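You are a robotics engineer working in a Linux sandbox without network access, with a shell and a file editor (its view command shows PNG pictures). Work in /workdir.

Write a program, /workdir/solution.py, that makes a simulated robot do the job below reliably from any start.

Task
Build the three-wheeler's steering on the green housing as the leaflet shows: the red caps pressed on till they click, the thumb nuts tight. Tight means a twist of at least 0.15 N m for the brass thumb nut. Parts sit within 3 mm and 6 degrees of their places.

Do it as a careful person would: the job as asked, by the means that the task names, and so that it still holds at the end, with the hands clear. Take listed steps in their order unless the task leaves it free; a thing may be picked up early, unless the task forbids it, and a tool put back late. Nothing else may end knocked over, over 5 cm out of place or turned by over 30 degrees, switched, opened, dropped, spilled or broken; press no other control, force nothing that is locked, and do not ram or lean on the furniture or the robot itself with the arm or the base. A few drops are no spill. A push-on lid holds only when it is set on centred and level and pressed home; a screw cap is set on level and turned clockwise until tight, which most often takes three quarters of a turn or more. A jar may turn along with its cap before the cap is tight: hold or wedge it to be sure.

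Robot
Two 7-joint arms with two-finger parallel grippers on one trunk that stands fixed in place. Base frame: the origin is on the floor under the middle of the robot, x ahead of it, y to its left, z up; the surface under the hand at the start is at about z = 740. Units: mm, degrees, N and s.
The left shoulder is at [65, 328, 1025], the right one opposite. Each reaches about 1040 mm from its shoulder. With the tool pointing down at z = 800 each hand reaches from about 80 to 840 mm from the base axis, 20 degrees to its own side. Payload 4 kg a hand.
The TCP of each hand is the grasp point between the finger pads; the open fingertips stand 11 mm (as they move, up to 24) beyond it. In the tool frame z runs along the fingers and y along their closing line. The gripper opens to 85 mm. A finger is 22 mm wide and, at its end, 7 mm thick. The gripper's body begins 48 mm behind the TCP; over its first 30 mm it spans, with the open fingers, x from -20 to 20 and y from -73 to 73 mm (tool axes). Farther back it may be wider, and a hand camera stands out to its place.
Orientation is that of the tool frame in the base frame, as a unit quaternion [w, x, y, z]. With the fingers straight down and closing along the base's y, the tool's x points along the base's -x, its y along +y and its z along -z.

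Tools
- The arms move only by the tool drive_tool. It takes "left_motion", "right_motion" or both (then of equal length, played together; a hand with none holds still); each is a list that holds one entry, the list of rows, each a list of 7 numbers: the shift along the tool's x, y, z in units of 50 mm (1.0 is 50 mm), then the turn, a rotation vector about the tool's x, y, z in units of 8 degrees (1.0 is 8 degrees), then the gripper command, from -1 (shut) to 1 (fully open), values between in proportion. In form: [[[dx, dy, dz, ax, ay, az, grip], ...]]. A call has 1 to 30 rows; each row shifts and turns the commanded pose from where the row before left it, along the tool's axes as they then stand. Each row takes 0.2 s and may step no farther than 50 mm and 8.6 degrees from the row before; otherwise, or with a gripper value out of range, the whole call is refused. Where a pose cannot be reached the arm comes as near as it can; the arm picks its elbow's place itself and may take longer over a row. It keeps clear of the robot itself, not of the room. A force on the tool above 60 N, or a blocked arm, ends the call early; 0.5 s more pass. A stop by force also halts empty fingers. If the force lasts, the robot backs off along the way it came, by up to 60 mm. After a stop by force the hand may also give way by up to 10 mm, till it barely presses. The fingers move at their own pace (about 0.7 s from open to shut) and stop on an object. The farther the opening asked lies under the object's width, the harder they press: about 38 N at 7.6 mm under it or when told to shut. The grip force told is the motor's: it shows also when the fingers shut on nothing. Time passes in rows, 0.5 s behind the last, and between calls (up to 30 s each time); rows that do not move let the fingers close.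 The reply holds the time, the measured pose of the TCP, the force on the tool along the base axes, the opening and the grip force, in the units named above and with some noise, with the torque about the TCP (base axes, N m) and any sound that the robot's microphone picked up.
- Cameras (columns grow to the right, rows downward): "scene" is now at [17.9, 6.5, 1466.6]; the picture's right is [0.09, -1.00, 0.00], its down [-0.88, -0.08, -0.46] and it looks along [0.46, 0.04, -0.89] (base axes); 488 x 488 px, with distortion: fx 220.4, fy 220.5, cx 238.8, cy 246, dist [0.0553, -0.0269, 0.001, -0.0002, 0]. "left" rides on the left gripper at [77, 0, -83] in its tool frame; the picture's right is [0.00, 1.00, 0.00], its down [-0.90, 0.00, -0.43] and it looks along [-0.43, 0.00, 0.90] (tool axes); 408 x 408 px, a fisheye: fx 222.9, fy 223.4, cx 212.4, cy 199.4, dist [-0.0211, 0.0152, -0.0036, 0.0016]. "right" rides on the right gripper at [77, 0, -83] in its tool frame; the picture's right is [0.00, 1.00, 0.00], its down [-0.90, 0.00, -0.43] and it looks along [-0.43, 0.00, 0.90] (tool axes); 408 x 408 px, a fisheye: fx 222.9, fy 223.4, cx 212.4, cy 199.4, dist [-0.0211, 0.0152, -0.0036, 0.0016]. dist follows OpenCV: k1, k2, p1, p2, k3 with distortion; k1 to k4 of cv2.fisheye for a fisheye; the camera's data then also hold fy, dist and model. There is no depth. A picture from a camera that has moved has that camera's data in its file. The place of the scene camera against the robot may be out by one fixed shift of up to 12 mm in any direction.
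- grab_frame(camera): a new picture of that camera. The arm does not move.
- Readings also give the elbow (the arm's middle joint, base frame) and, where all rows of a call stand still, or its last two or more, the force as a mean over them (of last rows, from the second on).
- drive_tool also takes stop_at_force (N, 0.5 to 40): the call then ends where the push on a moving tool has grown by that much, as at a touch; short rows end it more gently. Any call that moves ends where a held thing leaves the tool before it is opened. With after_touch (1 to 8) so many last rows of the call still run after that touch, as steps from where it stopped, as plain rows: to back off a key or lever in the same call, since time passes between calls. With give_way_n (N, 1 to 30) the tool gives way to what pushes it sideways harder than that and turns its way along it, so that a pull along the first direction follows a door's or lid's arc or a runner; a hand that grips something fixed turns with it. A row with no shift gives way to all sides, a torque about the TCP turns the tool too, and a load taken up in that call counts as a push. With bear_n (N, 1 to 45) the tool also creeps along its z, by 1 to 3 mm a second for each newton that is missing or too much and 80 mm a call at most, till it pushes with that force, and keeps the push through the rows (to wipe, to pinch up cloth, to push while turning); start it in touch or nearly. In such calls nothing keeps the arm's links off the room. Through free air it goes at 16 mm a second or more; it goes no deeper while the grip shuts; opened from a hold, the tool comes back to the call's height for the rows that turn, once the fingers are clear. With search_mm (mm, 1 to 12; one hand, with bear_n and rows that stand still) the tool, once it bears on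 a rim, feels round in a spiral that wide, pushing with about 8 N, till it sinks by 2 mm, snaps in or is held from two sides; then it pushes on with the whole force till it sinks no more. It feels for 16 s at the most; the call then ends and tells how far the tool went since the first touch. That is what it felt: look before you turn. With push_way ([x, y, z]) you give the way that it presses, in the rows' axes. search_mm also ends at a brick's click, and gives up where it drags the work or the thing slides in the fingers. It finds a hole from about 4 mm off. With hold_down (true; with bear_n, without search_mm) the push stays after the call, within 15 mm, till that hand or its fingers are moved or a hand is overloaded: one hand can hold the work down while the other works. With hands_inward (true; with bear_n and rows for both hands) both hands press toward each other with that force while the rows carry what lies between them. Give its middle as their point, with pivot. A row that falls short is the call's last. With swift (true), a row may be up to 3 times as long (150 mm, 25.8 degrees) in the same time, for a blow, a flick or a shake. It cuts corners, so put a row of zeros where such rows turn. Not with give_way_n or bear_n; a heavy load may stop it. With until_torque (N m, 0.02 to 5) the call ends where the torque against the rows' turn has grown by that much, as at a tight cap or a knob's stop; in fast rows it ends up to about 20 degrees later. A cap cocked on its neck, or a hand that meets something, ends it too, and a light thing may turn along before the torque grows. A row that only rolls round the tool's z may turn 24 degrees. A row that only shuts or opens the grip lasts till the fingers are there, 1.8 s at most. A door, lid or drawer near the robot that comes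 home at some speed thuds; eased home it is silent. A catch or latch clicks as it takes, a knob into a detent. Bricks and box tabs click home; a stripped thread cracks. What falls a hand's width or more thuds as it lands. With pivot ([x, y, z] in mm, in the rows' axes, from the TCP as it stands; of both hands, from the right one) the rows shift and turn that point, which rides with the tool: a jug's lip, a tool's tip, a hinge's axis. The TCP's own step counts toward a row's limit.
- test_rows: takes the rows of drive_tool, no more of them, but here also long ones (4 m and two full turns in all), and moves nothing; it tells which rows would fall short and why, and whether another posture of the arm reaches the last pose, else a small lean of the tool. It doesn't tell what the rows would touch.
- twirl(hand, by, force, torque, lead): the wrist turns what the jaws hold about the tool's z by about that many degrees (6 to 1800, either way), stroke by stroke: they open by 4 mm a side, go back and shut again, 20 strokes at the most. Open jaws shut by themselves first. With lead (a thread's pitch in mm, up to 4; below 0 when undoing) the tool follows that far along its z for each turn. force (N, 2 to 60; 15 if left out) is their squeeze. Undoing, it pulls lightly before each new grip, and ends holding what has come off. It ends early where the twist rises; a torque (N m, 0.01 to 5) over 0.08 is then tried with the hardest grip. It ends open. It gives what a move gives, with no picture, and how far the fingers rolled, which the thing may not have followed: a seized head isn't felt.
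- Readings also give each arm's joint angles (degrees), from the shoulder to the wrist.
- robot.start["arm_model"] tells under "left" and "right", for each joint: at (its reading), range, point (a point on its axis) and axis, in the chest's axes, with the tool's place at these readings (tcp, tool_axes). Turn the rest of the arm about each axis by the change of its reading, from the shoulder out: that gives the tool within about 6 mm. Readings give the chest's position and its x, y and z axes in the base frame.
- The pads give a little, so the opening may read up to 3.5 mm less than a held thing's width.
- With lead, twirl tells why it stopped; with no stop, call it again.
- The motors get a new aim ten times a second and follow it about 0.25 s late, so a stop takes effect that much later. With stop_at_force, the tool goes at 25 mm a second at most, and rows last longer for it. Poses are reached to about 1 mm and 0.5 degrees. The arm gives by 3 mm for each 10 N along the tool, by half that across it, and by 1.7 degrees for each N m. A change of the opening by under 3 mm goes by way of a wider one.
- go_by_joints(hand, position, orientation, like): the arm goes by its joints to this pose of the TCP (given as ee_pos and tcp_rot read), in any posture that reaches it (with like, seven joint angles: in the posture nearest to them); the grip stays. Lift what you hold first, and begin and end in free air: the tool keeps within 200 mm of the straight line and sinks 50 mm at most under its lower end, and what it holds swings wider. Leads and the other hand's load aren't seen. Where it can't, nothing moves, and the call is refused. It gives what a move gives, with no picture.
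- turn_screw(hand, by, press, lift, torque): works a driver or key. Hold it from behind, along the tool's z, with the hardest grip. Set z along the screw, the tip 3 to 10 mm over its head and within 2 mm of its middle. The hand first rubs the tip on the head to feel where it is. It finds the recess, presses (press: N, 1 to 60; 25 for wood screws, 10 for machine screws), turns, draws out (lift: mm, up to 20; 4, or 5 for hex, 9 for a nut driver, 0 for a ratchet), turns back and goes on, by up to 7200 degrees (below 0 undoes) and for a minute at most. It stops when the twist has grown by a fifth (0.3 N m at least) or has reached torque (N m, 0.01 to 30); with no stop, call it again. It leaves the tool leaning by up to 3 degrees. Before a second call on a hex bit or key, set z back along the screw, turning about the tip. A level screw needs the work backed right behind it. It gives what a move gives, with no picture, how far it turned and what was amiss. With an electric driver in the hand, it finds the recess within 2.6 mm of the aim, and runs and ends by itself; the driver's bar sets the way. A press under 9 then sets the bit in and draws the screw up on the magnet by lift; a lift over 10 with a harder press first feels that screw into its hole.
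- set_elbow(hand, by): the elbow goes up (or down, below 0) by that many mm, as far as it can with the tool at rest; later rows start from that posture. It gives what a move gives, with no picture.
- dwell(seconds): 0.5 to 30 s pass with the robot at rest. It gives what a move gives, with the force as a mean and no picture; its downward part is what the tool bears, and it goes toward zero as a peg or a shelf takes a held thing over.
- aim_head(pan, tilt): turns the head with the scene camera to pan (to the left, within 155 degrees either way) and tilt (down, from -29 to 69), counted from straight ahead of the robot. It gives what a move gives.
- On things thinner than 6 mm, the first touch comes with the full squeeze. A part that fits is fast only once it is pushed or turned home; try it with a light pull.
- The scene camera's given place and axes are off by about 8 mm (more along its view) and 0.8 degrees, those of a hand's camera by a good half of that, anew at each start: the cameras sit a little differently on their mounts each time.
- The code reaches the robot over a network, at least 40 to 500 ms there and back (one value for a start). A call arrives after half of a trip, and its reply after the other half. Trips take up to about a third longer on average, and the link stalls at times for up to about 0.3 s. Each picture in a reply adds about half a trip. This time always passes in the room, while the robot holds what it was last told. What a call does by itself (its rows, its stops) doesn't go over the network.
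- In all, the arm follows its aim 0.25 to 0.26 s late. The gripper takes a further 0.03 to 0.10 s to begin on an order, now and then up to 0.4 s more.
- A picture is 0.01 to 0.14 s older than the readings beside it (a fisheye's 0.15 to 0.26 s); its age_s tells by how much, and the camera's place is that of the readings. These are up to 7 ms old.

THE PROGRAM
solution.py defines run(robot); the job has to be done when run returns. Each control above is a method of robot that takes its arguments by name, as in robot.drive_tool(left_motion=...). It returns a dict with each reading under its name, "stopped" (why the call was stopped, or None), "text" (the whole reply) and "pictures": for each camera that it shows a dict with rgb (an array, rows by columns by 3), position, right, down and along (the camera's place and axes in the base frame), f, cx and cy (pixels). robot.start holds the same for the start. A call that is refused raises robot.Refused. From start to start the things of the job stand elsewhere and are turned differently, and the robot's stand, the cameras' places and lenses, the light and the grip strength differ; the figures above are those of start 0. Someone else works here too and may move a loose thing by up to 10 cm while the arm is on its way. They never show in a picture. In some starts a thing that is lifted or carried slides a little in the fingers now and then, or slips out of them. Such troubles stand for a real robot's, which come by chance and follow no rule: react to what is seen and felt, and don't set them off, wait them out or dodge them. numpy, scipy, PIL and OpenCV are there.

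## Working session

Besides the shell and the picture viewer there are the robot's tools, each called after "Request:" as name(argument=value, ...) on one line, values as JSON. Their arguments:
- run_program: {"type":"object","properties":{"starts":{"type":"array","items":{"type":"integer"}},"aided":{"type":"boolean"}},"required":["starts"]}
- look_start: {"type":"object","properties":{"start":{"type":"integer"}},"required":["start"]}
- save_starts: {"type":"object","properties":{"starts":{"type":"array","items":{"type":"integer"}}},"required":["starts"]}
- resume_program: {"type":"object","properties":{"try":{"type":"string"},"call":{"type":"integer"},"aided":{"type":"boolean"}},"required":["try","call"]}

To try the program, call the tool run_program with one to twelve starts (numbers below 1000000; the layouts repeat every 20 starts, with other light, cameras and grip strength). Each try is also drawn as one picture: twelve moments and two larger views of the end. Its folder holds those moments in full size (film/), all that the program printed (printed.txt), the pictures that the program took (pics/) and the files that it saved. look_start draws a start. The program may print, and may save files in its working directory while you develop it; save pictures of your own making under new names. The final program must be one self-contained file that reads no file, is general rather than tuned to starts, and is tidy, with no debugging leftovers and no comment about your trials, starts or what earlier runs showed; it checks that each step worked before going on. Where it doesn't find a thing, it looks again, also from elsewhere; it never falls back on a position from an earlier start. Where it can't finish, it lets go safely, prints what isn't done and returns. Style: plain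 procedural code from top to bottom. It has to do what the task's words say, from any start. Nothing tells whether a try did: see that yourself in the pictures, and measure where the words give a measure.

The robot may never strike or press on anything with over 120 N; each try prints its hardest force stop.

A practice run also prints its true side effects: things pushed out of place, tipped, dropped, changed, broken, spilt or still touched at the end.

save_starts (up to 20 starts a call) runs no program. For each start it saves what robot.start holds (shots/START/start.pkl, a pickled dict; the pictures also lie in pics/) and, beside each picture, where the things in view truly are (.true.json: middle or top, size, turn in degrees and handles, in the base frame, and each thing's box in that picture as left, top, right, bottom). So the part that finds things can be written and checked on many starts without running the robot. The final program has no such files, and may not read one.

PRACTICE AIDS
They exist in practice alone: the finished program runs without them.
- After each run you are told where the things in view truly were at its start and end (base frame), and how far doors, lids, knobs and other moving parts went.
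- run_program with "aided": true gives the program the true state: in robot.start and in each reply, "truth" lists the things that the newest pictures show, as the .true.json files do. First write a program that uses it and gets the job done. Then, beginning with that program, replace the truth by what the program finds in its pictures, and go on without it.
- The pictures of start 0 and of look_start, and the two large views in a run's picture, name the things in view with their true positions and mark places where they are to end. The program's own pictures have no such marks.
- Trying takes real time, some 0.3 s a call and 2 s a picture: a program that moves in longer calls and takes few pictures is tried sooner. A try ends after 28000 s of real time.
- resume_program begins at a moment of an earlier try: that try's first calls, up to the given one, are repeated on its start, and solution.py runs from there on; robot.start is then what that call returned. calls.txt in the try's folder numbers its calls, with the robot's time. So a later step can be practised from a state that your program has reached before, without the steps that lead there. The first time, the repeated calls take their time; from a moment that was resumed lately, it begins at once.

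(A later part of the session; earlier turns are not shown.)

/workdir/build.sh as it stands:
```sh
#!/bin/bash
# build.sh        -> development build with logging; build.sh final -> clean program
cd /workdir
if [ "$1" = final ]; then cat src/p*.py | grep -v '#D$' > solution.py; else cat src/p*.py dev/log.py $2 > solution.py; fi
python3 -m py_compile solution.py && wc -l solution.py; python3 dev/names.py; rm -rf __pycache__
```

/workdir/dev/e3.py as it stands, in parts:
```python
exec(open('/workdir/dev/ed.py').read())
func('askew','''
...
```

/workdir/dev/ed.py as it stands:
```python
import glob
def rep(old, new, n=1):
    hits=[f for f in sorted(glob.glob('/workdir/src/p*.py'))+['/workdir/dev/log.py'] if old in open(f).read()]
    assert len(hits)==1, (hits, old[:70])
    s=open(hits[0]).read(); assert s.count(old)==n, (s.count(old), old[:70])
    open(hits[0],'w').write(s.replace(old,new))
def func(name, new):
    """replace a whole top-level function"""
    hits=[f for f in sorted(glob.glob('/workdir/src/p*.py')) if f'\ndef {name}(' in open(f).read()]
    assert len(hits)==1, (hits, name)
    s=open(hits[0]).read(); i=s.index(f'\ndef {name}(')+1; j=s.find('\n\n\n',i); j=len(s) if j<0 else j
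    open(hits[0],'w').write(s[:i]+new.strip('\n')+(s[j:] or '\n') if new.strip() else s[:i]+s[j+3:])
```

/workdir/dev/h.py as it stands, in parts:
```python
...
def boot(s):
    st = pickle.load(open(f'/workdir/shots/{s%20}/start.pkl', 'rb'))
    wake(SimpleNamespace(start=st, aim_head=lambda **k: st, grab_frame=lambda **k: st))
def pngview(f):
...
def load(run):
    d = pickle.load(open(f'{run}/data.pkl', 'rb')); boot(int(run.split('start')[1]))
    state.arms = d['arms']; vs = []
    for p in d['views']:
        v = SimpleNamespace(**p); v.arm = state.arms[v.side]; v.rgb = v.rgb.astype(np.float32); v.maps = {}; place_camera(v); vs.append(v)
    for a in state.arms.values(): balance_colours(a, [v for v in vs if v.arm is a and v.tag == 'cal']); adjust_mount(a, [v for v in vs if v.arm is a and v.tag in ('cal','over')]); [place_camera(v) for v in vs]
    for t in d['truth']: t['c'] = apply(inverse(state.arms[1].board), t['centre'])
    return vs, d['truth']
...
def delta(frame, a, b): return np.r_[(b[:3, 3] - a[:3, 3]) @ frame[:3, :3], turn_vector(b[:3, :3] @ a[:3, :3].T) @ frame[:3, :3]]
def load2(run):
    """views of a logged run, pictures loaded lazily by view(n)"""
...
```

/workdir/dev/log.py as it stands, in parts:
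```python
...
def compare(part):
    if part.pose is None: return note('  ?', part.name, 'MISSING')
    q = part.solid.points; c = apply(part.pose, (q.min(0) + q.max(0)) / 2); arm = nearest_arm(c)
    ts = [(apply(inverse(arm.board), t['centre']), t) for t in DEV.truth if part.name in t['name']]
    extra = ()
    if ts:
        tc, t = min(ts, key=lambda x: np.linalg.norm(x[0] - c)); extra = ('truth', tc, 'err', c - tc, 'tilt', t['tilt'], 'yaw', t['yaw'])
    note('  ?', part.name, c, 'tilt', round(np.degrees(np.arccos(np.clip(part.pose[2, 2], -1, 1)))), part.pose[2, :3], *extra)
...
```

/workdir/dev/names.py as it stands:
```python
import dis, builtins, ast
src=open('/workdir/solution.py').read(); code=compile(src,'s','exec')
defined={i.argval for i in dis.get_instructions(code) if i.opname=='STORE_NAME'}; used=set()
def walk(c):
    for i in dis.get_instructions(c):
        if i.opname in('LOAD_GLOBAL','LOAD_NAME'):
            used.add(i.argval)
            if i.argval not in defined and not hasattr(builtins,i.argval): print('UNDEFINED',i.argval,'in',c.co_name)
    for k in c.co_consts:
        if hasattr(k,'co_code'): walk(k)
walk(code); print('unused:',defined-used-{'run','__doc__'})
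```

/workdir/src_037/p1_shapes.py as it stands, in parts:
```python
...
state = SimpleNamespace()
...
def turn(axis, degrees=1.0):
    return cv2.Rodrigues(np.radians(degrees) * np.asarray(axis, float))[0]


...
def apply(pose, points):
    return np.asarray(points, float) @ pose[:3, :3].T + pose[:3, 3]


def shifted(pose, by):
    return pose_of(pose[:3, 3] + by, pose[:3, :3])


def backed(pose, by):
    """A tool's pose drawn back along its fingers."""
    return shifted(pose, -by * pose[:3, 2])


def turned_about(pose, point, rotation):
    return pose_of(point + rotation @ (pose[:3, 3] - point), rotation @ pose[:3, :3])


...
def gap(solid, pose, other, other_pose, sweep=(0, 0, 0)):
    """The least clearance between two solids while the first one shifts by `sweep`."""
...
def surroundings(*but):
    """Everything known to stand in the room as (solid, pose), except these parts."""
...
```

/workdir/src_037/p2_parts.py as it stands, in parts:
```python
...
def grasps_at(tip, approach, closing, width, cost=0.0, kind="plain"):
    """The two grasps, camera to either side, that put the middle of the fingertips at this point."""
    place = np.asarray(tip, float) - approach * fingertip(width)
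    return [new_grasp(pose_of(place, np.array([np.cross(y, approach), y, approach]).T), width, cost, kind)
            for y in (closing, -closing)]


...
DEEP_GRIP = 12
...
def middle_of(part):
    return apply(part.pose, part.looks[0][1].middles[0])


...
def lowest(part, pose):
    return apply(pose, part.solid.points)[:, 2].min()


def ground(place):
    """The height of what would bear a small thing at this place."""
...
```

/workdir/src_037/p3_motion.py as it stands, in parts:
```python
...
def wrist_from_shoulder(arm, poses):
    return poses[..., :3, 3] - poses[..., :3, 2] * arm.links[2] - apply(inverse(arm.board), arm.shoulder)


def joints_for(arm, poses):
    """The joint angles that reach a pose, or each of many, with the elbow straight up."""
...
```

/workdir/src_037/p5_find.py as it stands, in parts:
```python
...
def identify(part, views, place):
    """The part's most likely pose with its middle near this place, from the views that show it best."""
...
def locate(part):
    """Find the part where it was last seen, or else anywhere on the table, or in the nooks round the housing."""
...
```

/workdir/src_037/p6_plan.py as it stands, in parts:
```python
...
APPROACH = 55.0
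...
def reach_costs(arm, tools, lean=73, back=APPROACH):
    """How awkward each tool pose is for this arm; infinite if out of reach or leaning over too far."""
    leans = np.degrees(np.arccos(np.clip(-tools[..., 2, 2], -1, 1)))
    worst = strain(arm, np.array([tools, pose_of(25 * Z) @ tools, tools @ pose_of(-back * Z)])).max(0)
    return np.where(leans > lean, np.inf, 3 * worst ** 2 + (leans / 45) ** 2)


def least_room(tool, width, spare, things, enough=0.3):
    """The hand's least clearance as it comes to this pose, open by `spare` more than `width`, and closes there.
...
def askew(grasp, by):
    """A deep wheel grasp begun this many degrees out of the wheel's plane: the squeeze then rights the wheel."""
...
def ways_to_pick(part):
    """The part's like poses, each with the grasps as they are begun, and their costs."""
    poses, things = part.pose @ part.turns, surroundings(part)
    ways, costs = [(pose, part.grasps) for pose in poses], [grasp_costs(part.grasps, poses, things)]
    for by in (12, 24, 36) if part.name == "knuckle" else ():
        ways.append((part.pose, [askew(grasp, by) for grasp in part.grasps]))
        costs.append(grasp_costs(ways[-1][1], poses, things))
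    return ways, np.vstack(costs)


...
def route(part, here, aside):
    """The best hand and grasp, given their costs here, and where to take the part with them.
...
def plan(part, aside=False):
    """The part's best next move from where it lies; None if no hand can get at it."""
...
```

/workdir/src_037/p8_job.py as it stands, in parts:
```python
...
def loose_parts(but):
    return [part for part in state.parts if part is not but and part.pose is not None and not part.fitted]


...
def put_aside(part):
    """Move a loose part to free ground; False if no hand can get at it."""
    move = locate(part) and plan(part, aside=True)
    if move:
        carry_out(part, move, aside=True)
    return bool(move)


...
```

```bash
cd /workdir; cut -c1-200 runs/038_start184/log.txt; cat dev/h.py | head -60; sed -n '/^def surroundings/,/^def /p' src/p*.py; grep -n "LEAFLET =\|WALLS =\|WALL_Y =" src/*.py; sed -n '/^def new_grasp/,/^def make_parts/p' src/p2_parts.py | head -90
```

```text
   36.8 #13 elbow -18.50 419.60
   44.0 #17 elbow -15.60 385.80
   57.1 #28 board [586.5  86.  791.9] [0.  0.  0.1] [  -2.4  -30.1 -104.5] [-0.2  0.3 -0.2] [1.1 1.1 1.1]
   79.7 #40 elbow 5.70 882.90
   86.3 #44 elbow -18.30 898.05
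   95.7 #53 board [586.5  86.  791.5] [ 0.  0. -0.] [   2.5  -37.4 -106.1] [-0.   0.2  0.4] [1.  1.1 1. ]
   95.7 #53   ? reflector [  22.7 -157.1  -27.1] tilt 0 [0. 0. 1.]
   95.7 #53   ? block [-28.  374.7 -32. ] tilt 0 [-0.  0.  1.]
   95.7 #53   ? block [-118.3 -234.   -32. ] tilt 0 [0. 0. 1.]
   95.7 #53   ? bush [-70.4 194.9 -29.6] tilt 0 [ 0. -0.  1.]
   95.7 #53   ? bush [ -70.2 -194.9  -28.6] tilt 0 [0. 0. 1.]
   95.7 #53   ? knuckle [244.  314.3 -22.7] tilt 37 [0.1 0.6 0.8]
   95.7 #53   ? knuckle [  35.7 -361.4  -10.7] tilt 35 [ 0.1 -0.6  0.8]
   95.7 #53   ? rod [ -9.4 177.9 -22.4] tilt 0 [0. 0. 1.]
   95.7 #53   ? cap [-70.  254.8 -27.3] tilt 0 [-0.  0.  1.]
   95.7 #53   ? cap [ -70.2 -255.1  -26.4] tilt 0 [0. 0. 1.]
   95.7 #53   ? plate [ 140.  -105.1  -26.6] tilt 0 [-0.  0.  1.]
   95.7 #53   ? nut [-70.4 313.6 -25. ] tilt 0 [-0. -0.  1.]
   95.7 #53   ? nut [ -70.4 -313.9  -23.8] tilt 0 [-0.  0.  1.]
   95.7 #53 cloth [(array([  30.6, -582.6,  -52. ]), array([ 242. , -414.6,   18. ]))]
  120.3 #62 examined knuckle [226.7 321.6  -8.4] True
  120.3 #62   ? knuckle [244.3 314.4 -21.9] tilt 37 [0.1 0.6 0.8]
  120.3 #62 plan 5.30
  127.6 #65 END cpu 7.01
import pickle, json, glob, sys, time, os
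for _f in sorted(glob.glob('/workdir/src/p*.py')): exec(compile(open(_f).read(), _f, 'exec'))
np.set_printoptions(suppress=True, precision=2, linewidth=170)
def boot(s):
    st = pickle.load(open(f'/workdir/shots/{s%20}/start.pkl', 'rb'))
    wake(SimpleNamespace(start=st, aim_head=lambda **k: st, grab_frame=lambda **k: st))
def pngview(f):
    p = json.load(open(f[:-4] + '.json')); arm = state.arms[1 if 'left' in f else -1]
    axes = Rotation.from_matrix(np.array([p[k] for k in ("right", "down", "along")]).T).as_matrix()
    R = axes @ Rotation.from_matrix(np.array([[0, 1, 0], [-.903, 0, -.43], [-.43, 0, .903]])).as_matrix()
    raw = pose_of(np.array(p['position']) - R @ [77, 0, -83], R)
    v = SimpleNamespace(arm=arm, rgb=cv2.imread(f)[..., ::-1].astype(np.float32), maps={}, axes=axes, raw_tool=raw, opening=85,
        focal=np.array([p['f'], p['fy']]), centre=np.array([p['cx'], p['cy']]), dist=np.array(p['dist']))
    if arm.lens is None: arm.lens = (np.array(p["position"]) - raw[:3, 3]) @ axes
    place_camera(v); return v
def draw(view, items, things=[], sc=2, crop=None, text=''):
    im = cv2.resize(np.ascontiguousarray(view.rgb[..., ::-1]).astype(np.uint8), None, fx=sc, fy=sc, interpolation=cv2.INTER_CUBIC)
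    for looks, pose in items:
        e = match_edges(view, looks, pose, things, 2)
        for p, ok, d in zip(project(view, e[:, :3]), e[:, 7], e[:, 6]):
            cv2.circle(im, tuple(np.round((p + .5) * sc - .5).astype(int).tolist()), 1 if sc > 2 else 0, (255, 255, 0) if ok and abs(d) < 1 else (255, 0, 255), -1)
    if crop:
        looks, pose = items[0]; c = (project(view, apply(pose, looks[0][1].middles[0])) + .5) * sc
        im = cv2.getRectSubPix(im, (int(crop * sc), int(crop * sc)), (float(c[0]), float(c[1])))
    cv2.putText(im, text, (3, 12), 0, .4, (255, 255, 255), 1)
    return im
def sheet(ims, cols, f='/workdir/pics/m.png'):
    h = max(i.shape[0] for i in ims); w = max(i.shape[1] for i in ims)
    ims = [cv2.copyMakeBorder(i, 0, h - i.shape[0], 0, w - i.shape[1], 0) for i in ims]
    while len(ims) % cols: ims.append(ims[0] * 0)
    cv2.imwrite(f, np.vstack([np.hstack(ims[i:i + cols]) for i in range(0, len(ims), cols)]))
def load(run):
    d = pickle.load(open(f'{run}/data.pkl', 'rb')); boot(int(run.split('start')[1]))
    state.arms = d['arms']; vs = []
    for p in d['views']:
        v = SimpleNamespace(**p); v.arm = state.arms[v.side]; v.rgb = v.rgb.astype(np.float32); v.maps = {}; place_camera(v); vs.append(v)
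    for a in state.arms.values(): balance_colours(a, [v for v in vs if v.arm is a and v.tag == 'cal']); adjust_mount(a, [v for v in vs if v.arm is a and v.tag in ('cal','over')]); [place_camera(v) for v in vs]
    for t in d['truth']: t['c'] = apply(inverse(state.arms[1].board), t['centre'])
    return vs, d['truth']
RUNS = sorted(glob.glob('/workdir/runs/011*'))
def raw(v, sc=1, text=''): return draw(v, [], sc=sc, text=text)
def note(*a): pass
def mark(*a): pass
def delta(frame, a, b): return np.r_[(b[:3, 3] - a[:3, 3]) @ frame[:3, :3], turn_vector(b[:3, :3] @ a[:3, :3].T) @ frame[:3, :3]]
def load2(run):
    """views of a logged run, pictures loaded lazily by view(n)"""
    global D, RUN
    RUN = glob.glob(f'/workdir/runs/{run}')[-1]
    D = pickle.load(open(f'{RUN}/data.pkl', 'rb')); boot(int(RUN.split('start')[1]))
    state.arms, state.cloth, state.housing = D['arms'], D['cloth'], D['housing']
    for p, (pose, fitted) in zip(state.parts, D['parts']): p.pose, p.fitted = pose, fitted
    D['files'] = sorted([f for f in glob.glob(f'{RUN}/pics/*.png') if not os.path.basename(f).startswith('000_')], key=lambda f: int(os.path.basename(f).split('_')[0]))
    return D
def view_at(call, restore=True):
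    p = min(D['views'], key=lambda v: abs(v['call'] - call))
    v = SimpleNamespace(**p); v.arm = state.arms[v.side]; v.maps = {}; v.n = [q is p for q in D['views']].index(True)
    v.rgb = cv2.imread(D['files'][v.pic - 1])[..., ::-1].astype(np.float32); place_camera(v)
    if restore:
        state.housing = v.housing
        for part, pose in zip(state.parts, v.poses): part.pose = pose
def surroundings(*but):
    """Everything known to stand in the room as (solid, pose), except these parts."""
    things = [(solid, np.eye(4)) for solid in (TABLE, BOARD, LEAFLET, WALLS, *state.cloth)]
    things += [(DECK, state.housing), (FITTINGS, state.housing)]
    return things + [(part.solid, part.pose) for part in state.parts
                     if part.pose is not None and not any(part is other for other in but)]


# ---------------------------------------------------------------- the parts

def new_grasp(pose, width, cost, kind="plain"):
src/p1_shapes.py:173:TABLE_Z, BOARD_Z, WALL_Y = -52.0, -40.0, 600.0
src/p1_shapes.py:190:LEAFLET = solid_of(np.array([[x, y, z] for x, z in ((195, TABLE_Z), (318, 215), (390, 215), (390, TABLE_Z))
src/p1_shapes.py:192:WALLS = solid_of(box(-900, 500, WALL_Y, 900, -100, 900), box(400, 700, -900, 900, -100, 900))
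def new_grasp(pose, width, cost, kind="plain"):
    """A grasp, as the tool's pose in the part's frame, the width gripped and how little it is liked."""
    return SimpleNamespace(pose=pose, width=width, cost=cost, kind=kind)


def grasps_at(tip, approach, closing, width, cost=0.0, kind="plain"):
    """The two grasps, camera to either side, that put the middle of the fingertips at this point."""
    place = np.asarray(tip, float) - approach * fingertip(width)
    return [new_grasp(pose_of(place, np.array([np.cross(y, approach), y, approach]).T), width, cost, kind)
            for y in (closing, -closing)]


def leaning_grasps(closing, width, floors, leans, slides=(0,), inset=4.0, cost=0.0):
    """Grasps from above, leaning about the closing line, whose pads reach down to one of the floors."""
    grasps = []
    for lean in sorted({s * lean for lean in leans for s in SIDES}):
        approach, across = turn(closing, lean) @ -Z, np.cross(closing, Z)
        edge = 11 * np.sign(lean) * turn(closing, lean) @ across
        corner = np.sign(lean) * np.interp(abs(lean), (0, 15, 45), (11, inset, 0)) * across
        for rank, floor in enumerate(floors):
            for slide in slides:
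                grasps += grasps_at(corner + floor * Z + slide * across - edge, approach, closing, width,
                                    cost + abs(lean) / 30 + 0.4 * rank + abs(slide) / 8)
    return grasps


def lying_grasps(up, closing, width, floor, leans=(0, 15), at=0):
    """Grasps from above, centred `at` along the part's axis, for a part that lies with this direction up."""
    frame = pose_of(at * Z, up_turn(up).T)
    return [new_grasp(frame @ grasp.pose, width, grasp.cost + 2)
            for grasp in leaning_grasps(up_turn(up) @ closing, width, (floor,), leans)]


def toppled_grasps(radius, height, waist, corners):
    """Grasps for a round part that lies on its side or on its head; `waist` is the middle of its widest piece.

    Those at 45 degrees turn it over by a quarter; their pads reach out to `corners`, given as (x, z).
    """
    grasps = (lying_grasps(X, Y, 2 * radius, -5.5, at=waist) + lying_grasps(X, Z, height, -3, (0,))
              + lying_grasps(-Z, Y, 2 * radius, 1 - height / 2))
    for x, z in corners:
        approach = unit([1, 0, np.sign(z)])
        grasps += grasps_at([x, 0, z] - 11 * approach, approach, Y, 2 * radius, 1.5)
    return grasps


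def clear_of(solid, grasps):
    """The grasps whose open hand does not touch the part itself."""
    return [grasp for grasp in grasps
            if all(gap(piece, grasp.pose, solid, np.eye(4)) > 1 for piece in hand_solids(grasp.width + 10))]


def new_part(name, looks, solid, goal, entry, grasps, rests, turns, lean, short=0, stands=None):
    """A part, as its colours with their outlines, its bulk and its place on the housing.

    It begins to go in `entry` above that place, held at most `lean` from the vertical, and is
    let go `short` of it. `rests` are its directions that can point up when it lies loose, `stands`
    those when it is put down, each with the risk that it topples. `turns` leave it the same.
    """
    return SimpleNamespace(name=name, looks=looks, solid=solid, goal=pose_of(goal), entry=entry, lean=lean, short=short,
                           grasps=clear_of(solid, grasps), rests=rests, stands=stands or [(up, 0) for up in rests],
                           turns=np.array([pose_of(rotation=r) for r in turns]),
                           pose=None, hold=None, misses=0, stuck=0, tries=[], fast=False, fitted=False)


HALF_TURNS = [np.eye(3), turn(Z, 180), turn(X, 180), turn(Y, 180)]
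SPINS = [turn(Z, a) for a in range(0, 360, 15)]
DEEP_GRIP = 12
ROD_ON_SIDE = 106


def reflector():
    grasps = (leaning_grasps(Y, 40, (0.5, 4), (0, 15, 30), inset=6)
              + leaning_grasps(X, 7, (0.5, 4), (0, 15, 30, 45), (0, 10, -10), 9, cost=0.3)
              + lying_grasps(X, Y, 40, -2.7) + lying_grasps(X, Z, 28, -2.7, (0, 15, 30))
              + lying_grasps(Y, X, 7, 0, (0, 30)) + lying_grasps(Y, Z, 28, 0, (0, 30)))
    for height in (6, 9):
        approach = unit([1, 0, -1])
        grasps += grasps_at([2.5, 0, height] - 11 * unit([1, 0, 1]), approach, Y, 40, 5)
    return new_part("reflector", [("orange", solid_of(bevelled(3.35, 19.6, 13.8)))],
                    solid_of(box(-3.5, 3.5, -20, 20, -14, 14)), (-77.7, 0, 14), 12, grasps, (Z, X, Y), HALF_TURNS, 35)


def block(side):
    grasps = (leaning_grasps(Y, 26, (0.5,), (0, 15, 30, 45), (0, 5, -5), 7)
              + leaning_grasps(X, 16, (0.5,), (0, 15, 30, 45), (0, 5, -5, 10.5, -10.5), 9) + lying_grasps(Y, X, 16, 0))
    return new_part("block", [("yellow", solid_of(bevelled(7.75, 12.7, 7.75)))],
                    solid_of(box(-8, 8, -13, 13, -8, 8)), (-50, 18 * side, 8), 7, grasps, (Z, Y),
                    [turn(Y, a) @ half for a in (0, 90) for half in HALF_TURNS], 47)
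```

```bash
cd /workdir && export OMP_NUM_THREADS=1 OPENBLAS_NUM_THREADS=1 && sed -n '/^def knuckle/,/^def rod/p' src/p2_parts.py && cat > dev/g1.py <<'E'
exec(open('/workdir/dev/h.py').read())
load2('038_start184')
part=state.parts[5]; p0=part.pose.copy()
vs=[pngview(f'/workdir/runs/037_start184/pics/{n}_left.png') for n in (310,312,315)]
f=identify(part,vs,middle_of(part)); print('refit',f.share,delta(np.eye(4),p0,f.pose))
for name,pose in (('dev',p0),('fail',f.pose)):
    part.pose=pose
    ways,picks=ways_to_pick(part)
    print(name,[(tuple(map(int,i)),round(picks[tuple(i)],2)) for i in np.argwhere(np.isfinite(picks))])
    things=surroundings(part)
    for w,(po,gs) in enumerate(ways):
        for g,gr in enumerate(gs):
            t=po@gr.pose; arm=state.arms[1]
            lean=np.degrees(np.arccos(-t[2,2]))
            if lean<73 and np.isfinite(gr.cost):
                room=least_room(t,gr.width,4.5,things,-50)
                if room>-3:
                    spans=[np.linalg.norm(wrist_from_shoulder(arm,x))-arm.links[0]-arm.links[1] for x in (t,shifted(t,25*Z),backed(t,APPROACH))]
                    if min(spans)<10: print('  ',w,g,gr.kind,'lean',round(lean),'room',round(room,1),'q',joints_for(arm,t).round(),joints_for(arm,backed(t,APPROACH)).round()[3:],np.round(spans),reach_costs(arm,t))
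E
python3 dev/g1.py
```

```text
def knuckle(side):
    wheel = tyre(48 * side, 12)
    body = [cylinder(0, 0, 10.7, 0.2, 23.8), cylinder(0, 12, 6.8, 8 * side, 38 * side, 16)[:, [0, 2, 1]],
            np.vstack([cylinder(-50.2, 0, 6.7, 6.8, 13.9), box(-9, -8, -6.7, 6.7, 6.8, 13.9)])]
    pin = cylinder(-50, 0, 3, 14, 28, 12)
    grasps = []
    for around in range(0, 360, 15):
        outward, sideways = turn(Y, around) @ Z, turn(Z, around) @ X
        for radius, cost, kind in ((DEEP_GRIP, 0, "deep"), (22, 0.5, "plain")):
            grasps += grasps_at([0, 48 * side, 12] + radius * outward, -outward, Y, 24, cost, kind)
        if sideways[1] * side < -0.1:
            grasps += grasps_at(12 * Z - 9 * sideways, -sideways, Z, 24, 2)
            for x, y in ((-29, 0), (-19, -2 * side)):
                grasps += grasps_at([x, y, 10.3] - 5 * sideways, -sideways, Z, 7, 2)
    rests = [unit(up) * [1, side, 1]
             for up in ([0, 57, 82], [-58, 57, 58], [-78, 63, 0], [-58, 57, -58], [0, 57, -82], -Y)]
    return new_part("knuckle", [("pink", solid_of(wheel)), ("black", solid_of(*body)), ("silver", solid_of(pin))],
                    solid_of(wheel[::2], *body, pin), (0, 68 * side, 4), 38, grasps, rests, [np.eye(3)], 62,
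                    stands=[(up, 0) for up in rests] + [([-1, 0.5 * side, 0], 5), ([-1, 0.2 * side, 0], 10)])


def rod():
refit 0.8916126315399863 [-0.23 -0.17 -0.55  0.05  0.02 -0.06]
dev [((3, 0, 116), np.float64(5.11)), ((3, 0, 117), np.float64(5.11))]
   3 116 plain lean 20 room 18.8 q [ -2.  77.  -0.  17.  19.  80. 111.] [ 15.  19.  85. 112.] [-8. -5. -6.] 2.9399235593646953
   3 117 plain lean 20 room 18.8 q [ -2.  77.  -0.  17.  19.  80. -69.] [ 15.  19.  85. -68.] [-8. -5. -6.] 2.9399235593646953
fail [((3, 0, 116), np.float64(5.0)), ((3, 0, 117), np.float64(5.0))]
   3 116 plain lean 20 room 18.3 q [ -2.  77.  -0.  17.  19.  80. 111.] [ 16.  19.  85. 112.] [-8. -5. -7.] 2.8290183203846357
   3 117 plain lean 20 room 18.3 q [ -2.  77.  -0.  17.  19.  80. -69.] [ 16.  19.  85. -68.] [-8. -5. -7.] 2.8290183203846357
```

```bash
cd /workdir && export OMP_NUM_THREADS=1 OPENBLAS_NUM_THREADS=1 && cat > dev/g2.py <<'E'
exec(open('/workdir/dev/h.py').read())
load2('038_start184')
part=state.parts[5]; p0=part.pose.copy(); arm=state.arms[1]; things=surroundings(part)
print(arm.links, 'wheel axis', p0[:3,1], 'mid', middle_of(part))
for by in (24,36,42):
  for around in range(-40,30,5):
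    outward=turn(Y,around)@Z
    g=askew(grasps_at([0,48,12]+DEEP_GRIP*outward,-outward,Y,24,0,'deep')[0],by)
    t=p0@g.pose
    spans=[np.linalg.norm(wrist_from_shoulder(arm,x))-arm.links[0]-arm.links[1] for x in (t,shifted(t,25*Z),backed(t,APPROACH))]
    print(by,around,'w',round(g.width),'lean',round(np.degrees(np.arccos(-t[2,2]))),t[:3,2],'room',round(least_room(t,g.width,4.5,things,-50),1),np.round(spans,1),reach_costs(arm,t).round(1))
rng=np.random.default_rng(0); ok=[]
for k in range(30):
    part.pose=shifted(turned_about(p0,apply(p0,part.looks[0][1].middles[0]),turn(rng.normal(0,0.4,3))),rng.normal(0,0.3,3))
    ok.append(np.isfinite(ways_to_pick(part)[1].min()))
print(np.mean(ok))
E
python3 dev/g2.py; head -30 dev/mc.py
```

```text
[420.79 314.35 309.5 ] wheel axis [-0.79  0.17  0.59] mid [226.81 321.54  -7.8 ]
24 -40 w 39 lean 44 [ 0.12  0.68 -0.72] room -36.9 [-0.8 -0.4  2.5] inf
24 -35 w 39 lean 40 [ 0.08  0.64 -0.77] room -34.6 [11.  11.9 16.1] inf
24 -30 w 39 lean 36 [ 0.04  0.59 -0.81] room -25.0 [22.5 23.9 29.4] inf
24 -25 w 39 lean 32 [-0.    0.53 -0.85] room -18.4 [33.8 35.6 42.4] inf
24 -20 w 39 lean 28 [-0.04  0.47 -0.88] room -9.7 [44.8 46.9 55. ] inf
24 -15 w 39 lean 24 [-0.08  0.4  -0.91] room -14.0 [55.3 57.7 67.1] inf
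24 -10 w 39 lean 21 [-0.11  0.33 -0.94] room -18.2 [65.4 68.1 78.6] inf
24 -5 w 39 lean 17 [-0.14  0.26 -0.96] room -22.3 [75.  77.8 89.6] inf
24 0 w 39 lean 14 [-0.16  0.19 -0.97] room -19.7 [84.  86.9 99.8] inf
24 5 w 39 lean 12 [-0.18  0.11 -0.98] room -12.1 [ 92.3  95.3 109.3] inf
24 10 w 39 lean 12 [-0.2   0.03 -0.98] room -3.2 [100.  102.9 118. ] inf
24 15 w 39 lean 13 [-0.22 -0.05 -0.98] room 5.8 [106.9 109.8 126. ] inf
24 20 w 39 lean 15 [-0.23 -0.12 -0.97] room 15.2 [113.2 115.9 133. ] inf
24 25 w 39 lean 18 [-0.23 -0.2  -0.95] room 17.2 [118.6 121.2 139.2] inf
36 -40 w 51 lean 40 [ 0.29  0.57 -0.77] room -29.8 [-61.1 -60.3 -68.7] 0.8
36 -35 w 51 lean 36 [ 0.25  0.53 -0.81] room -19.4 [-50.  -48.7 -55.6] 0.6
36 -30 w 51 lean 32 [ 0.21  0.48 -0.85] room -6.6 [-39.  -37.2 -42.8] 0.5
36 -25 w 51 lean 28 [ 0.18  0.43 -0.88] room -1.6 [-28.3 -26.2 -30.2] 0.4
36 -20 w 51 lean 24 [ 0.14  0.38 -0.92] room 7.2 [-17.9 -15.5 -18.1] 0.8
36 -15 w 51 lean 20 [ 0.11  0.32 -0.94] room 18.8 [-7.9 -5.2 -6.5] 2.9
36 -10 w 51 lean 16 [ 0.08  0.26 -0.96] room 22.4 [1.6 4.6 4.6] inf
36 -5 w 51 lean 12 [ 0.06  0.19 -0.98] room 19.0 [10.7 13.8 15.1] inf
36 0 w 51 lean 8 [ 0.04  0.13 -0.99] room 17.5 [19.2 22.3 24.9] inf
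36 5 w 51 lean 4 [ 0.02  0.06 -1.  ] room 15.0 [27.1 30.3 34. ] inf
36 10 w 51 lean 0 [ 0.   -0.01 -1.  ] room 14.6 [34.3 37.5 42.4] inf
36 15 w 51 lean 4 [-0.01 -0.08 -1.  ] room 14.2 [40.9 44.1 50. ] inf
36 20 w 51 lean 9 [-0.02 -0.15 -0.99] room 17.1 [46.8 49.8 56.8] inf
36 25 w 51 lean 13 [-0.02 -0.22 -0.98] room 17.6 [51.9 54.8 62.7] inf
42 -40 w 59 lean 38 [ 0.37  0.5  -0.78] room -13.0 [ -89.7  -88.7 -103. ] 0.7
42 -35 w 59 lean 35 [ 0.33  0.46 -0.82] room 1.2 [-79.1 -77.7 -90.5] 0.6
42 -30 w 59 lean 31 [ 0.3   0.42 -0.86] room 4.8 [-68.7 -66.9 -78.2] 0.5
42 -25 w 59 lean 27 [ 0.27  0.37 -0.89] room 3.6 [-58.6 -56.5 -66.2] 0.4
42 -20 w 59 lean 24 [ 0.24  0.32 -0.92] room 14.1 [-48.8 -46.3 -54.6] 0.3
42 -15 w 59 lean 20 [ 0.21  0.27 -0.94] room 25.4 [-39.3 -36.6 -43.5] 0.2
42 -10 w 59 lean 16 [ 0.18  0.22 -0.96] room 14.5 [-30.3 -27.4 -32.9] 0.1
42 -5 w 59 lean 13 [ 0.16  0.16 -0.98] room 23.8 [-21.7 -18.7 -22.9] 0.3
42 0 w 59 lean 10 [ 0.14  0.1  -0.99] room 20.4 [-13.7 -10.6 -13.5] 1.2
42 5 w 59 lean 7 [ 0.12  0.03 -0.99] room 17.1 [-6.2 -3.  -4.8] inf
42 10 w 59 lean 6 [ 0.1  -0.03 -0.99] room 16.6 [0.7 3.8 3.2] inf
42 15 w 59 lean 8 [ 0.09 -0.09 -0.99] room 14.0 [ 6.9 10.  10.5] inf
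42 20 w 59 lean 10 [ 0.09 -0.16 -0.98] room 17.7 [12.5 15.5 16.9] inf
42 25 w 59 lean 14 [ 0.08 -0.22 -0.97] room 17.0 [17.3 20.2 22.6] inf
0.5
exec(open('/workdir/dev/h.py').read())
rng=np.random.default_rng(int(sys.argv[2])); mode=sys.argv[1]; N=int(sys.argv[3]); res=[]
runs=list({int(r.split('start')[1])%20:r for r in sorted(glob.glob('/workdir/runs/02[37]*'))}.values())
def setup(r,k):
    d=pickle.load(open(f'{r}/cp0.pkl','rb')); state.arms,state.cloth=d['arms'],d['cloth']; state.housing=np.eye(4)
    for n,(p,(pose,_)) in enumerate(zip(state.parts,d['parts'])): p.pose=p.goal if n<k else pose
    return state.parts[k]
boot(0)
if N:
  for it in range(N):
    r=runs[rng.integers(len(runs))]; k=rng.integers(13) if mode=='drop' else rng.choice([0,1,2,5,6,5,6,7]); p=setup(r,k)
    if p.pose is None: continue
    a=middle_of(p)[:2]
    for _ in range(50):
        if mode=='drop': xy=a+(p.goal[:2,3]-a)*min(1,rng.uniform(0,1.3))+rng.normal(0,30,2)
        elif mode=='moved': xy=a+(turn(Z,rng.uniform(0,360))@X)[:2]*rng.uniform(30,100)
        else: xy=np.array([rng.uniform(-220,260),rng.uniform(-470,500)])
        up=p.rests[rng.integers(len(p.rests))] if p.name not in('bush','plate') and (mode=='drop' or rng.random()<.4) else p.rests[0]
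        if p.name=='rod' and up[2]==1: up=unit([0,.195,1])
        if p.name=='rod' and up[2]==-1: up=unit([0,.23,-1])
        q=centred(p,turn(Z,rng.uniform(0,360))@up_turn(up),np.array([*xy,0])); q=shifted(q,(ground([*xy,0 if rng.random()<.8 else -35])-lowest(p,q))*Z)
        if clearance(p.solid,shifted(q,.3*Z),surroundings(p))>0: break
    else: continue
    p.pose=q; t=time.time(); m=plan(p)
    res.append((r,k,q,m and (m.cost,m.grasp.kind,m.rest is None),time.time()-t))
    pickle.dump(res,open(f'/workdir/dev/mc_{mode}.pkl','wb'))
```

```bash
cd /workdir && export OMP_NUM_THREADS=1 OPENBLAS_NUM_THREADS=1 && cat > dev/g3.py <<'E'
exec(open('/workdir/dev/h.py').read())
rng=np.random.default_rng(0); half=int(sys.argv[1]); ks=eval(sys.argv[2]); N=int(sys.argv[3])
runs={int(r.split('start')[1])%20:r for r in sorted(glob.glob('/workdir/runs/02[37]*')+glob.glob('/workdir/runs/03[035]*'))}
boot(0)
for lay in sorted(runs)[half::2]:
    d=pickle.load(open(f'{runs[lay]}/cp0.pkl','rb')); state.arms,state.cloth=d['arms'],d['cloth']; state.housing=np.eye(4); out=[]
    for k in ks:
        try: d=pickle.load(open(f'{runs[lay]}/cp{k}.pkl','rb'))
        except FileNotFoundError: pass
        for n,(p,(pose,_)) in enumerate(zip(state.parts,d['parts'])): p.pose=p.goal if n<k else pose
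        p=state.parts[k]; p0=p.pose
        if p0 is None: out.append(f'{k}:None'); continue
        if k in (5,6):
            for o in loose_parts(p)[k:]:
                if gap(p.solid,p.goal,o.solid,o.pose,p.entry*Z)<1: o.pose=None
        cs=[]; t=time.time()
        for it in range(N):
            rot=rng.normal(0,0.7,3)*([1,1,1] if k in (5,6) else [0,0,1.5])
            p.pose=shifted(turned_about(p0,apply(p0,p.looks[0][1].middles[0]),turn(rot)),rng.normal(0,0.6,3)*[1,1,0.5 if k>4 else 0])
            ways,picks=ways_to_pick(p); m=route(p,picks.min(0),False); cs.append(m.cost if m else np.inf)
        cs=np.array(cs); out.append(f'{k}:{cs.min():.0f}-{cs.max():.0f}'+(f'!!{np.isinf(cs).sum()}' if np.isinf(cs).any() else '')+(f'({(time.time()-t)/N:.0f}s)' if k in(5,6) else ''))
    print(lay,*out,flush=True)
E
(timeout 560 python3 dev/g3.py 0 "(0,1,2,5,6,7)" 8 > /tmp/a0 2>&1 & timeout 560 python3 dev/g3.py 1 "(0,1,2,5,6,7)" 8 > /tmp/a1 2>&1; wait); sort -n /tmp/a0 /tmp/a1
```

```text
0 0:1-1 1:7-8 2:3-3 5:13-14(0s) 6:8-8(0s) 7:1-10
1 0:0-0 1:2-3 2:3-3 5:0-1(0s) 6:1-1(0s) 7:1-1
2 0:0-0 1:1-1 2:3-3 5:14-14(0s) 6:1-1(0s) 7:17-17
3 0:inf-inf!!8 1:1-1 2:3-3 5:0-0(0s) 6:1-1(0s) 7:0-0
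4 0:0-0 1:0-0 2:3-3 5:3-inf!!2(0s) 6:1-1(0s) 7:0-0
5 0:1-2 1:0-0 2:3-3 5:3-3(0s) 6:19-19(0s) 7:0-0
6 0:0-1 1:1-1 2:3-3 5:1-1(0s) 6:1-1(0s) 7:0-0
7 0:0-0 1:0-0 2:3-3 5:3-3(0s) 6:3-3(0s) 7:0-0
8 0:2-3 1:0-0 2:3-3 5:1-1(0s) 6:2-2(0s) 7:0-0
9 0:0-0 1:3-3 2:3-3 5:15-15(0s) 6:2-2(0s) 7:0-0
10 0:12-13 1:0-0 2:7-7 5:0-0(0s) 6:13-13(0s) 7:0-0
11 0:inf-inf!!8 1:3-3 2:3-3 5:1-1(0s) 6:1-2(0s) 7:0-0
12 0:0-0 1:0-0 2:3-3 5:1-1(0s) 6:18-18(0s) 7:0-0
13 0:0-0 1:3-3 2:5-6 5:0-0(0s) 6:9-9(0s) 7:0-0
14 0:1-1 1:1-1 2:4-4 5:0-1(0s) 6:0-1(0s) 7:1-1
15 0:1-1 1:0-0 2:3-3 5:0-0(0s) 6:2-2(0s) 7:0-0
16 0:inf-inf!!8 1:0-0 2:4-5 5:1-1(0s) 6:1-1(0s) 7:0-0
17 0:1-1 1:0-0 2:4-5 5:1-1(0s) 6:1-1(0s) 7:1-1
18 0:1-1 1:1-1 2:3-3 5:7-7(0s) 6:1-1(0s) 7:1-1
19 0:0-1 1:0-0 2:3-3 5:14-14(0s) 6:7-7(0s) 7:0-0
```

```bash
cd /workdir && export OMP_NUM_THREADS=1 OPENBLAS_NUM_THREADS=1 && python3 - <<'E'
exec(open('dev/ed.py').read())
rep('''    for around in range(0, 360, 15):
        outward, sideways = turn(Y, around) @ Z, turn(Z, around) @ X
        for radius, cost, kind in ((DEEP_GRIP, 0, "deep"), (22, 0.5, "plain")):
            grasps += grasps_at([0, 48 * side, 12] + radius * outward, -outward, Y, 24, cost, kind)
        if sideways[1] * side < -0.1:
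''','''    for radius, step, cost, kind in ((DEEP_GRIP, 5, 0, "deep"), (22, 15, 0.5, "plain")):
        for around in range(0, 360, step):
            outward = turn(Y, around) @ Z
            grasps += grasps_at([0, 48 * side, 12] + radius * outward, -outward, Y, 24, cost, kind)
    for around in range(0, 360, 15):
        sideways = turn(Z, around) @ X
        if sideways[1] * side < -0.1:
''')
rep('''    for by in (12, 24, 36) if part.name == "knuckle" else ():''','''    for by in (12, 24, 36, 42)[:3 + part.stuck] if part.name == "knuckle" else ():''')
rep('''    """The part's like poses, each with the grasps as they are begun, and their costs."""''','''    """The part's like poses, each with the grasps as they are begun (more askew once it is stuck), and their costs."""''')
E
sed -i 's/:.0f}s)/:.1f}s)/' dev/g3.py
(timeout 560 python3 dev/g3.py 0 "(5,6)" 12 > /tmp/a0 2>&1 & timeout 560 python3 dev/g3.py 1 "(5,6)" 12 > /tmp/a1 2>&1; wait); sort -n /tmp/a0 /tmp/a1
```

```text
0 5:13-14(0.7s) 6:8-8(1.0s)
1 5:0-1(0.6s) 6:1-1(0.5s)
2 5:13-13(0.8s) 6:1-1(0.4s)
3 5:0-0(0.3s) 6:1-1(0.3s)
4 5:3-5(0.1s) 6:1-1(0.4s)
5 5:3-3(0.2s) 6:17-18(0.7s)
6 5:1-1(0.3s) 6:1-2(0.3s)
7 5:2-3(0.2s) 6:3-3(0.3s)
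8 5:1-1(0.4s) 6:2-2(0.4s)
9 5:14-14(1.0s) 6:2-2(0.3s)
10 5:0-0(0.5s) 6:13-13(0.8s)
11 5:1-1(0.2s) 6:1-2(0.3s)
12 5:1-1(0.4s) 6:17-17(0.7s)
13 5:0-0(0.3s) 6:8-8(0.7s)
14 5:0-1(0.3s) 6:1-1(0.6s)
15 5:0-0(0.2s) 6:2-2(0.2s)
16 5:1-1(0.3s) 6:1-1(0.3s)
17 5:1-1(0.2s) 6:1-1(0.4s)
18 5:7-7(0.7s) 6:1-1(0.5s)
19 5:14-14(0.9s) 6:6-7(0.8s)
```

```bash
cd /workdir && export OMP_NUM_THREADS=1 OPENBLAS_NUM_THREADS=1 && cat > dev/g4.py <<'E'
exec(open('/workdir/dev/h.py').read())
rng=np.random.default_rng(0)
runs={int(r.split('start')[1])%20:r for r in sorted(glob.glob('/workdir/runs/02[37]*')+glob.glob('/workdir/runs/03[035]*'))}
boot(0)
for lay in (3,11,16):
    d=pickle.load(open(f'{runs[lay]}/cp0.pkl','rb')); state.arms,state.cloth=d['arms'],d['cloth']; state.housing=np.eye(4); out=[]
    for p,(pose,_) in zip(state.parts,d['parts']): p.pose=pose
    p=state.parts[0]; p0=shifted(p.pose,(ground(middle_of(p))-lowest(p,p.pose))*Z)
    for it in range(8):
        p.pose=shifted(turned_about(p0,p0[:3,3],turn(Z,rng.normal(0,1))),rng.normal(0,0.6,3)*[1,1,0])
        m=plan(p); out.append(m and (round(float(m.cost),1),round(float(getattr(m,'room',99)),1)))
    print(lay,*out,flush=True)
E
timeout 500 python3 dev/g4.py
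```

```text
3 (2.7, 2.6) (3.1, 2.6) (2.6, 2.6) (3.1, 2.6) (2.7, 2.6) (3.0, 2.6) (2.6, 2.6) (2.9, 2.6)
11 (15.4, 99.0) (15.8, 99.0) (17.8, 99.0) (15.3, 99.0) (13.6, 99.0) (14.1, 99.0) (13.9, 99.0) (18.0, 99.0)
16 (2.7, 2.6) (2.5, 2.6) (2.6, 2.6) (2.7, 2.6) (2.6, 2.6) (2.7, 2.6) (2.7, 2.6) (2.6, 2.6)
```

```bash
cd /workdir; cat > dev/t_k.py <<'E'
_ways = ways_to_pick
def ways_to_pick(part):
    ways, costs = _ways(part); costs[:-1] += 30
    return ways, costs
def build():
    for part in state.parts[5:7]:
        part.stuck = 1
        put_aside(part); locate(part); compare(part)
E
./build.sh dev dev/t_k.py
```

```text
2298 solution.py
unused: {'os', 'copy'}
```

Request:
run_program(starts=[184,178], aided=true)

```text
start 184: the program ran to its end; ended at 294 s after 138 calls; force stops 0; side effects: none; picture: runs/039_start184/film.png
truly, at the start (base frame, mm): white nylon bush middle [516.0, 281.0, 762.0], turned -90.0 degrees; pink wheel knuckle middle [830.0, 401.0, 770.0], turned -12.0 degrees; yellow return block middle [558.0, 461.0, 760.0], turned 40.0 degrees; white nylon bush middle [516.0, -109.0, 762.0], turned -90.0 degrees; pink wheel knuckle middle [622.0, -276.0, 782.0], turned 131.0 degrees; yellow return block middle [468.0, -148.0, 760.0], turned -31.0 degrees; silver track rod middle [577.0, 264.0, 769.0], turned -106.0 degrees; blue clamp plate middle [726.0, -19.0, 766.0], turned -90.0 degrees; orange reflector middle [609.0, -71.0, 766.0], turned -171.0 degrees; red push-on cap middle [516.0, 341.0, 766.0], turned 90.0 degrees; brass thumb nut middle [516.0, 401.0, 766.0], turned 90.0 degrees; red push-on cap middle [516.0, -169.0, 766.0], turned 90.0 degrees; brass thumb nut middle [516.0, -229.0, 766.0], turned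 90.0 degrees; green steering housing middle [588.0, 86.0, 811.0], turned -90.0 degrees; steering board middle [616.0, 86.0, 776.0], turned -90.0 degrees
truly, at the end (base frame, mm): white nylon bush middle [516.0, 281.0, 762.0], turned -90.0 degrees; pink wheel knuckle middle [384.0, 174.0, 770.0], turned -30.0 degrees; yellow return block middle [558.0, 461.0, 760.0], turned 40.0 degrees; white nylon bush middle [516.0, -109.0, 762.0], turned -90.0 degrees; pink wheel knuckle middle [367.0, -294.0, 770.0], turned -91.0 degrees; yellow return block middle [468.0, -148.0, 760.0], turned -31.0 degrees; silver track rod middle [577.0, 264.0, 769.0], turned -106.0 degrees; blue clamp plate middle [726.0, -19.0, 766.0], turned -90.0 degrees; orange reflector middle [609.0, -71.0, 766.0], turned -171.0 degrees; red push-on cap middle [516.0, 341.0, 766.0], turned 90.0 degrees; brass thumb nut middle [516.0, 401.0, 766.0], turned 90.0 degrees; red push-on cap middle [516.0, -169.0, 766.0], turned 90.0 degrees; brass thumb nut middle [516.0, -229.0, 766.0], turned 90.0 degrees; green steering housing middle [588.0, 86.0, 811.0], turned -90.0 degrees; red towel middle [425.0, -659.0, 759.0], its own corners [[329.0, -710.0, 758.0], [354.0, -578.0, 743.0], [364.0, -581.0, 758.0], [449.0, -731.0, 781.0]], 29% lying open; steering board middle [616.0, 86.0, 776.0], turned -90.0 degrees
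Not fitted: reflector, block, block, bush, bush, knuckle, knuckle, rod, cap, cap, plate, nut, nut

start 178: the program ran to its end; ended at 298 s after 142 calls; force stops 0; side effects: none; picture: runs/039_start178/film.png
truly, at the start (base frame, mm): white nylon bush middle [516.0, 181.0, 762.0], turned -90.0 degrees; pink wheel knuckle middle [785.0, 396.0, 773.0], turned 84.0 degrees; yellow return block middle [488.0, -102.0, 760.0], turned -176.0 degrees; white nylon bush middle [516.0, -209.0, 762.0], turned -90.0 degrees; pink wheel knuckle middle [614.0, -285.0, 782.0], turned 175.0 degrees; yellow return block middle [662.0, -200.0, 760.0], turned 167.0 degrees; silver track rod middle [724.0, 61.0, 772.0], turned 91.0 degrees; blue clamp plate middle [726.0, -119.0, 766.0], turned -90.0 degrees; orange reflector middle [549.0, -131.0, 766.0], turned 127.0 degrees; red push-on cap middle [516.0, 241.0, 766.0], turned 90.0 degrees; brass thumb nut middle [516.0, 301.0, 766.0], turned 90.0 degrees; red push-on cap middle [516.0, -269.0, 766.0], turned 90.0 degrees; brass thumb nut middle [516.0, -329.0, 766.0], turned 90.0 degrees; green steering housing middle [588.0, -14.0, 811.0], turned -90.0 degrees; steering board middle [616.0, -14.0, 776.0], turned -90.0 degrees
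truly, at the end (base frame, mm): white nylon bush middle [516.0, 181.0, 762.0], turned -90.0 degrees; pink wheel knuckle middle [394.0, -19.0, 770.0], turned 1.0 degrees; yellow return block middle [488.0, -102.0, 760.0], turned -176.0 degrees; white nylon bush middle [516.0, -209.0, 762.0], turned -90.0 degrees; pink wheel knuckle middle [374.0, -430.0, 770.0], turned 90.0 degrees; yellow return block middle [662.0, -200.0, 760.0], turned 167.0 degrees; silver track rod middle [724.0, 61.0, 772.0], turned 91.0 degrees; blue clamp plate middle [726.0, -119.0, 766.0], turned -90.0 degrees; orange reflector middle [549.0, -131.0, 766.0], turned 127.0 degrees; red push-on cap middle [516.0, 241.0, 766.0], turned 90.0 degrees; brass thumb nut middle [516.0, 301.0, 766.0], turned 90.0 degrees; red push-on cap middle [516.0, -269.0, 766.0], turned 90.0 degrees; brass thumb nut middle [516.0, -329.0, 766.0], turned 90.0 degrees
Not fitted: reflector, block, block, bush, bush, knuckle, knuckle, rod, cap, cap, plate, nut, nut
```

```bash
cd /workdir && grep -h "MOVE\|gripped\|hold\|REPLAN\|LOST\|set down\|!" runs/039*/log.txt | cut -c1-190
```

```text
  131.2 #63 MOVE left 24 deep cost 7.49 stand 42 tool [ 0.1 -0.7 -0.7] rest ([-182.4   -0.   -46.1] [0.  0.6 0.8])
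  156.4 #78 gripped 25.70 58.85 [-0.3  0.1  0.4]
  158.4 #80 hold 0.83 137.25 [ 1.8  1.4 -1.1 -2.7  0.7  0.1] slid 0.84 142.91 [ 2.1  1.6 -1.5 -2.9  0.8  0.1]
  178.1 #87 set down [-182.    -1.2  -46.2] -0.18
  241.8 #114 MOVE right 24 deep cost 7.32 stand 42 tool [-0.6  0.  -0.8] rest ([-215.  -432.6  -46.1] [ 0.  -0.6  0.8])
  264.6 #126 gripped 24.60 58.85 [-0.4  0.  -0.6]
  266.5 #128 hold 0.78 135.18 [-0.4 -0.2 -2.4  1.  -0.5  0.1] slid 0.79 141.23 [-0.4 -0.4 -2.7  1.3 -0.7  0.2]
  275.1 #130 set down [-215.1 -432.5  -41.1] 5.01
  119.0 #60 MOVE left 24 deep cost 7.47 stand 42 tool [-0.5  0.4 -0.8] rest ([-186.8   83.7  -46.1] [0.  0.6 0.8])
  152.5 #76 gripped 23.90 58.85 [-0.2  1.2  1.2]
  154.4 #78 hold 0.77 120.50 [ 0.7  0.2 -4.   0.2  5.2 -0.6] slid 0.79 122.78 [ 0.8  0.5 -4.4 -0.5  5.1 -0.6]
  154.4 #78 REPLAN False (4.70 False)
  165.4 #80 set down [-188.6   86.4  -46.2] -0.16
  219.4 #103 MOVE right 24 deep cost 7.32 stand 42 tool [-0.4  0.4 -0.8] rest ([-215.  -367.4  -46.1] [ 0.  -0.6  0.8])
  235.8 #111 gripped 23.90 58.85 [0.3 0.1 0. ]
  237.6 #113 hold 0.74 116.25 [-0.9  0.6 -3.2 -0.4 -1.2 -0.2] slid 0.79 128.27 [-0.7  0.1 -3.9  0.6 -1.  -0.3]
  252.6 #118 set down [-215.1 -367.5  -47.2] -1.14
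```

```bash
cd /workdir && ./build.sh && mkdir -p src_040 && cp src/* src_040/
```

```text
2290 solution.py
unused: {'copy', 'os'}
```

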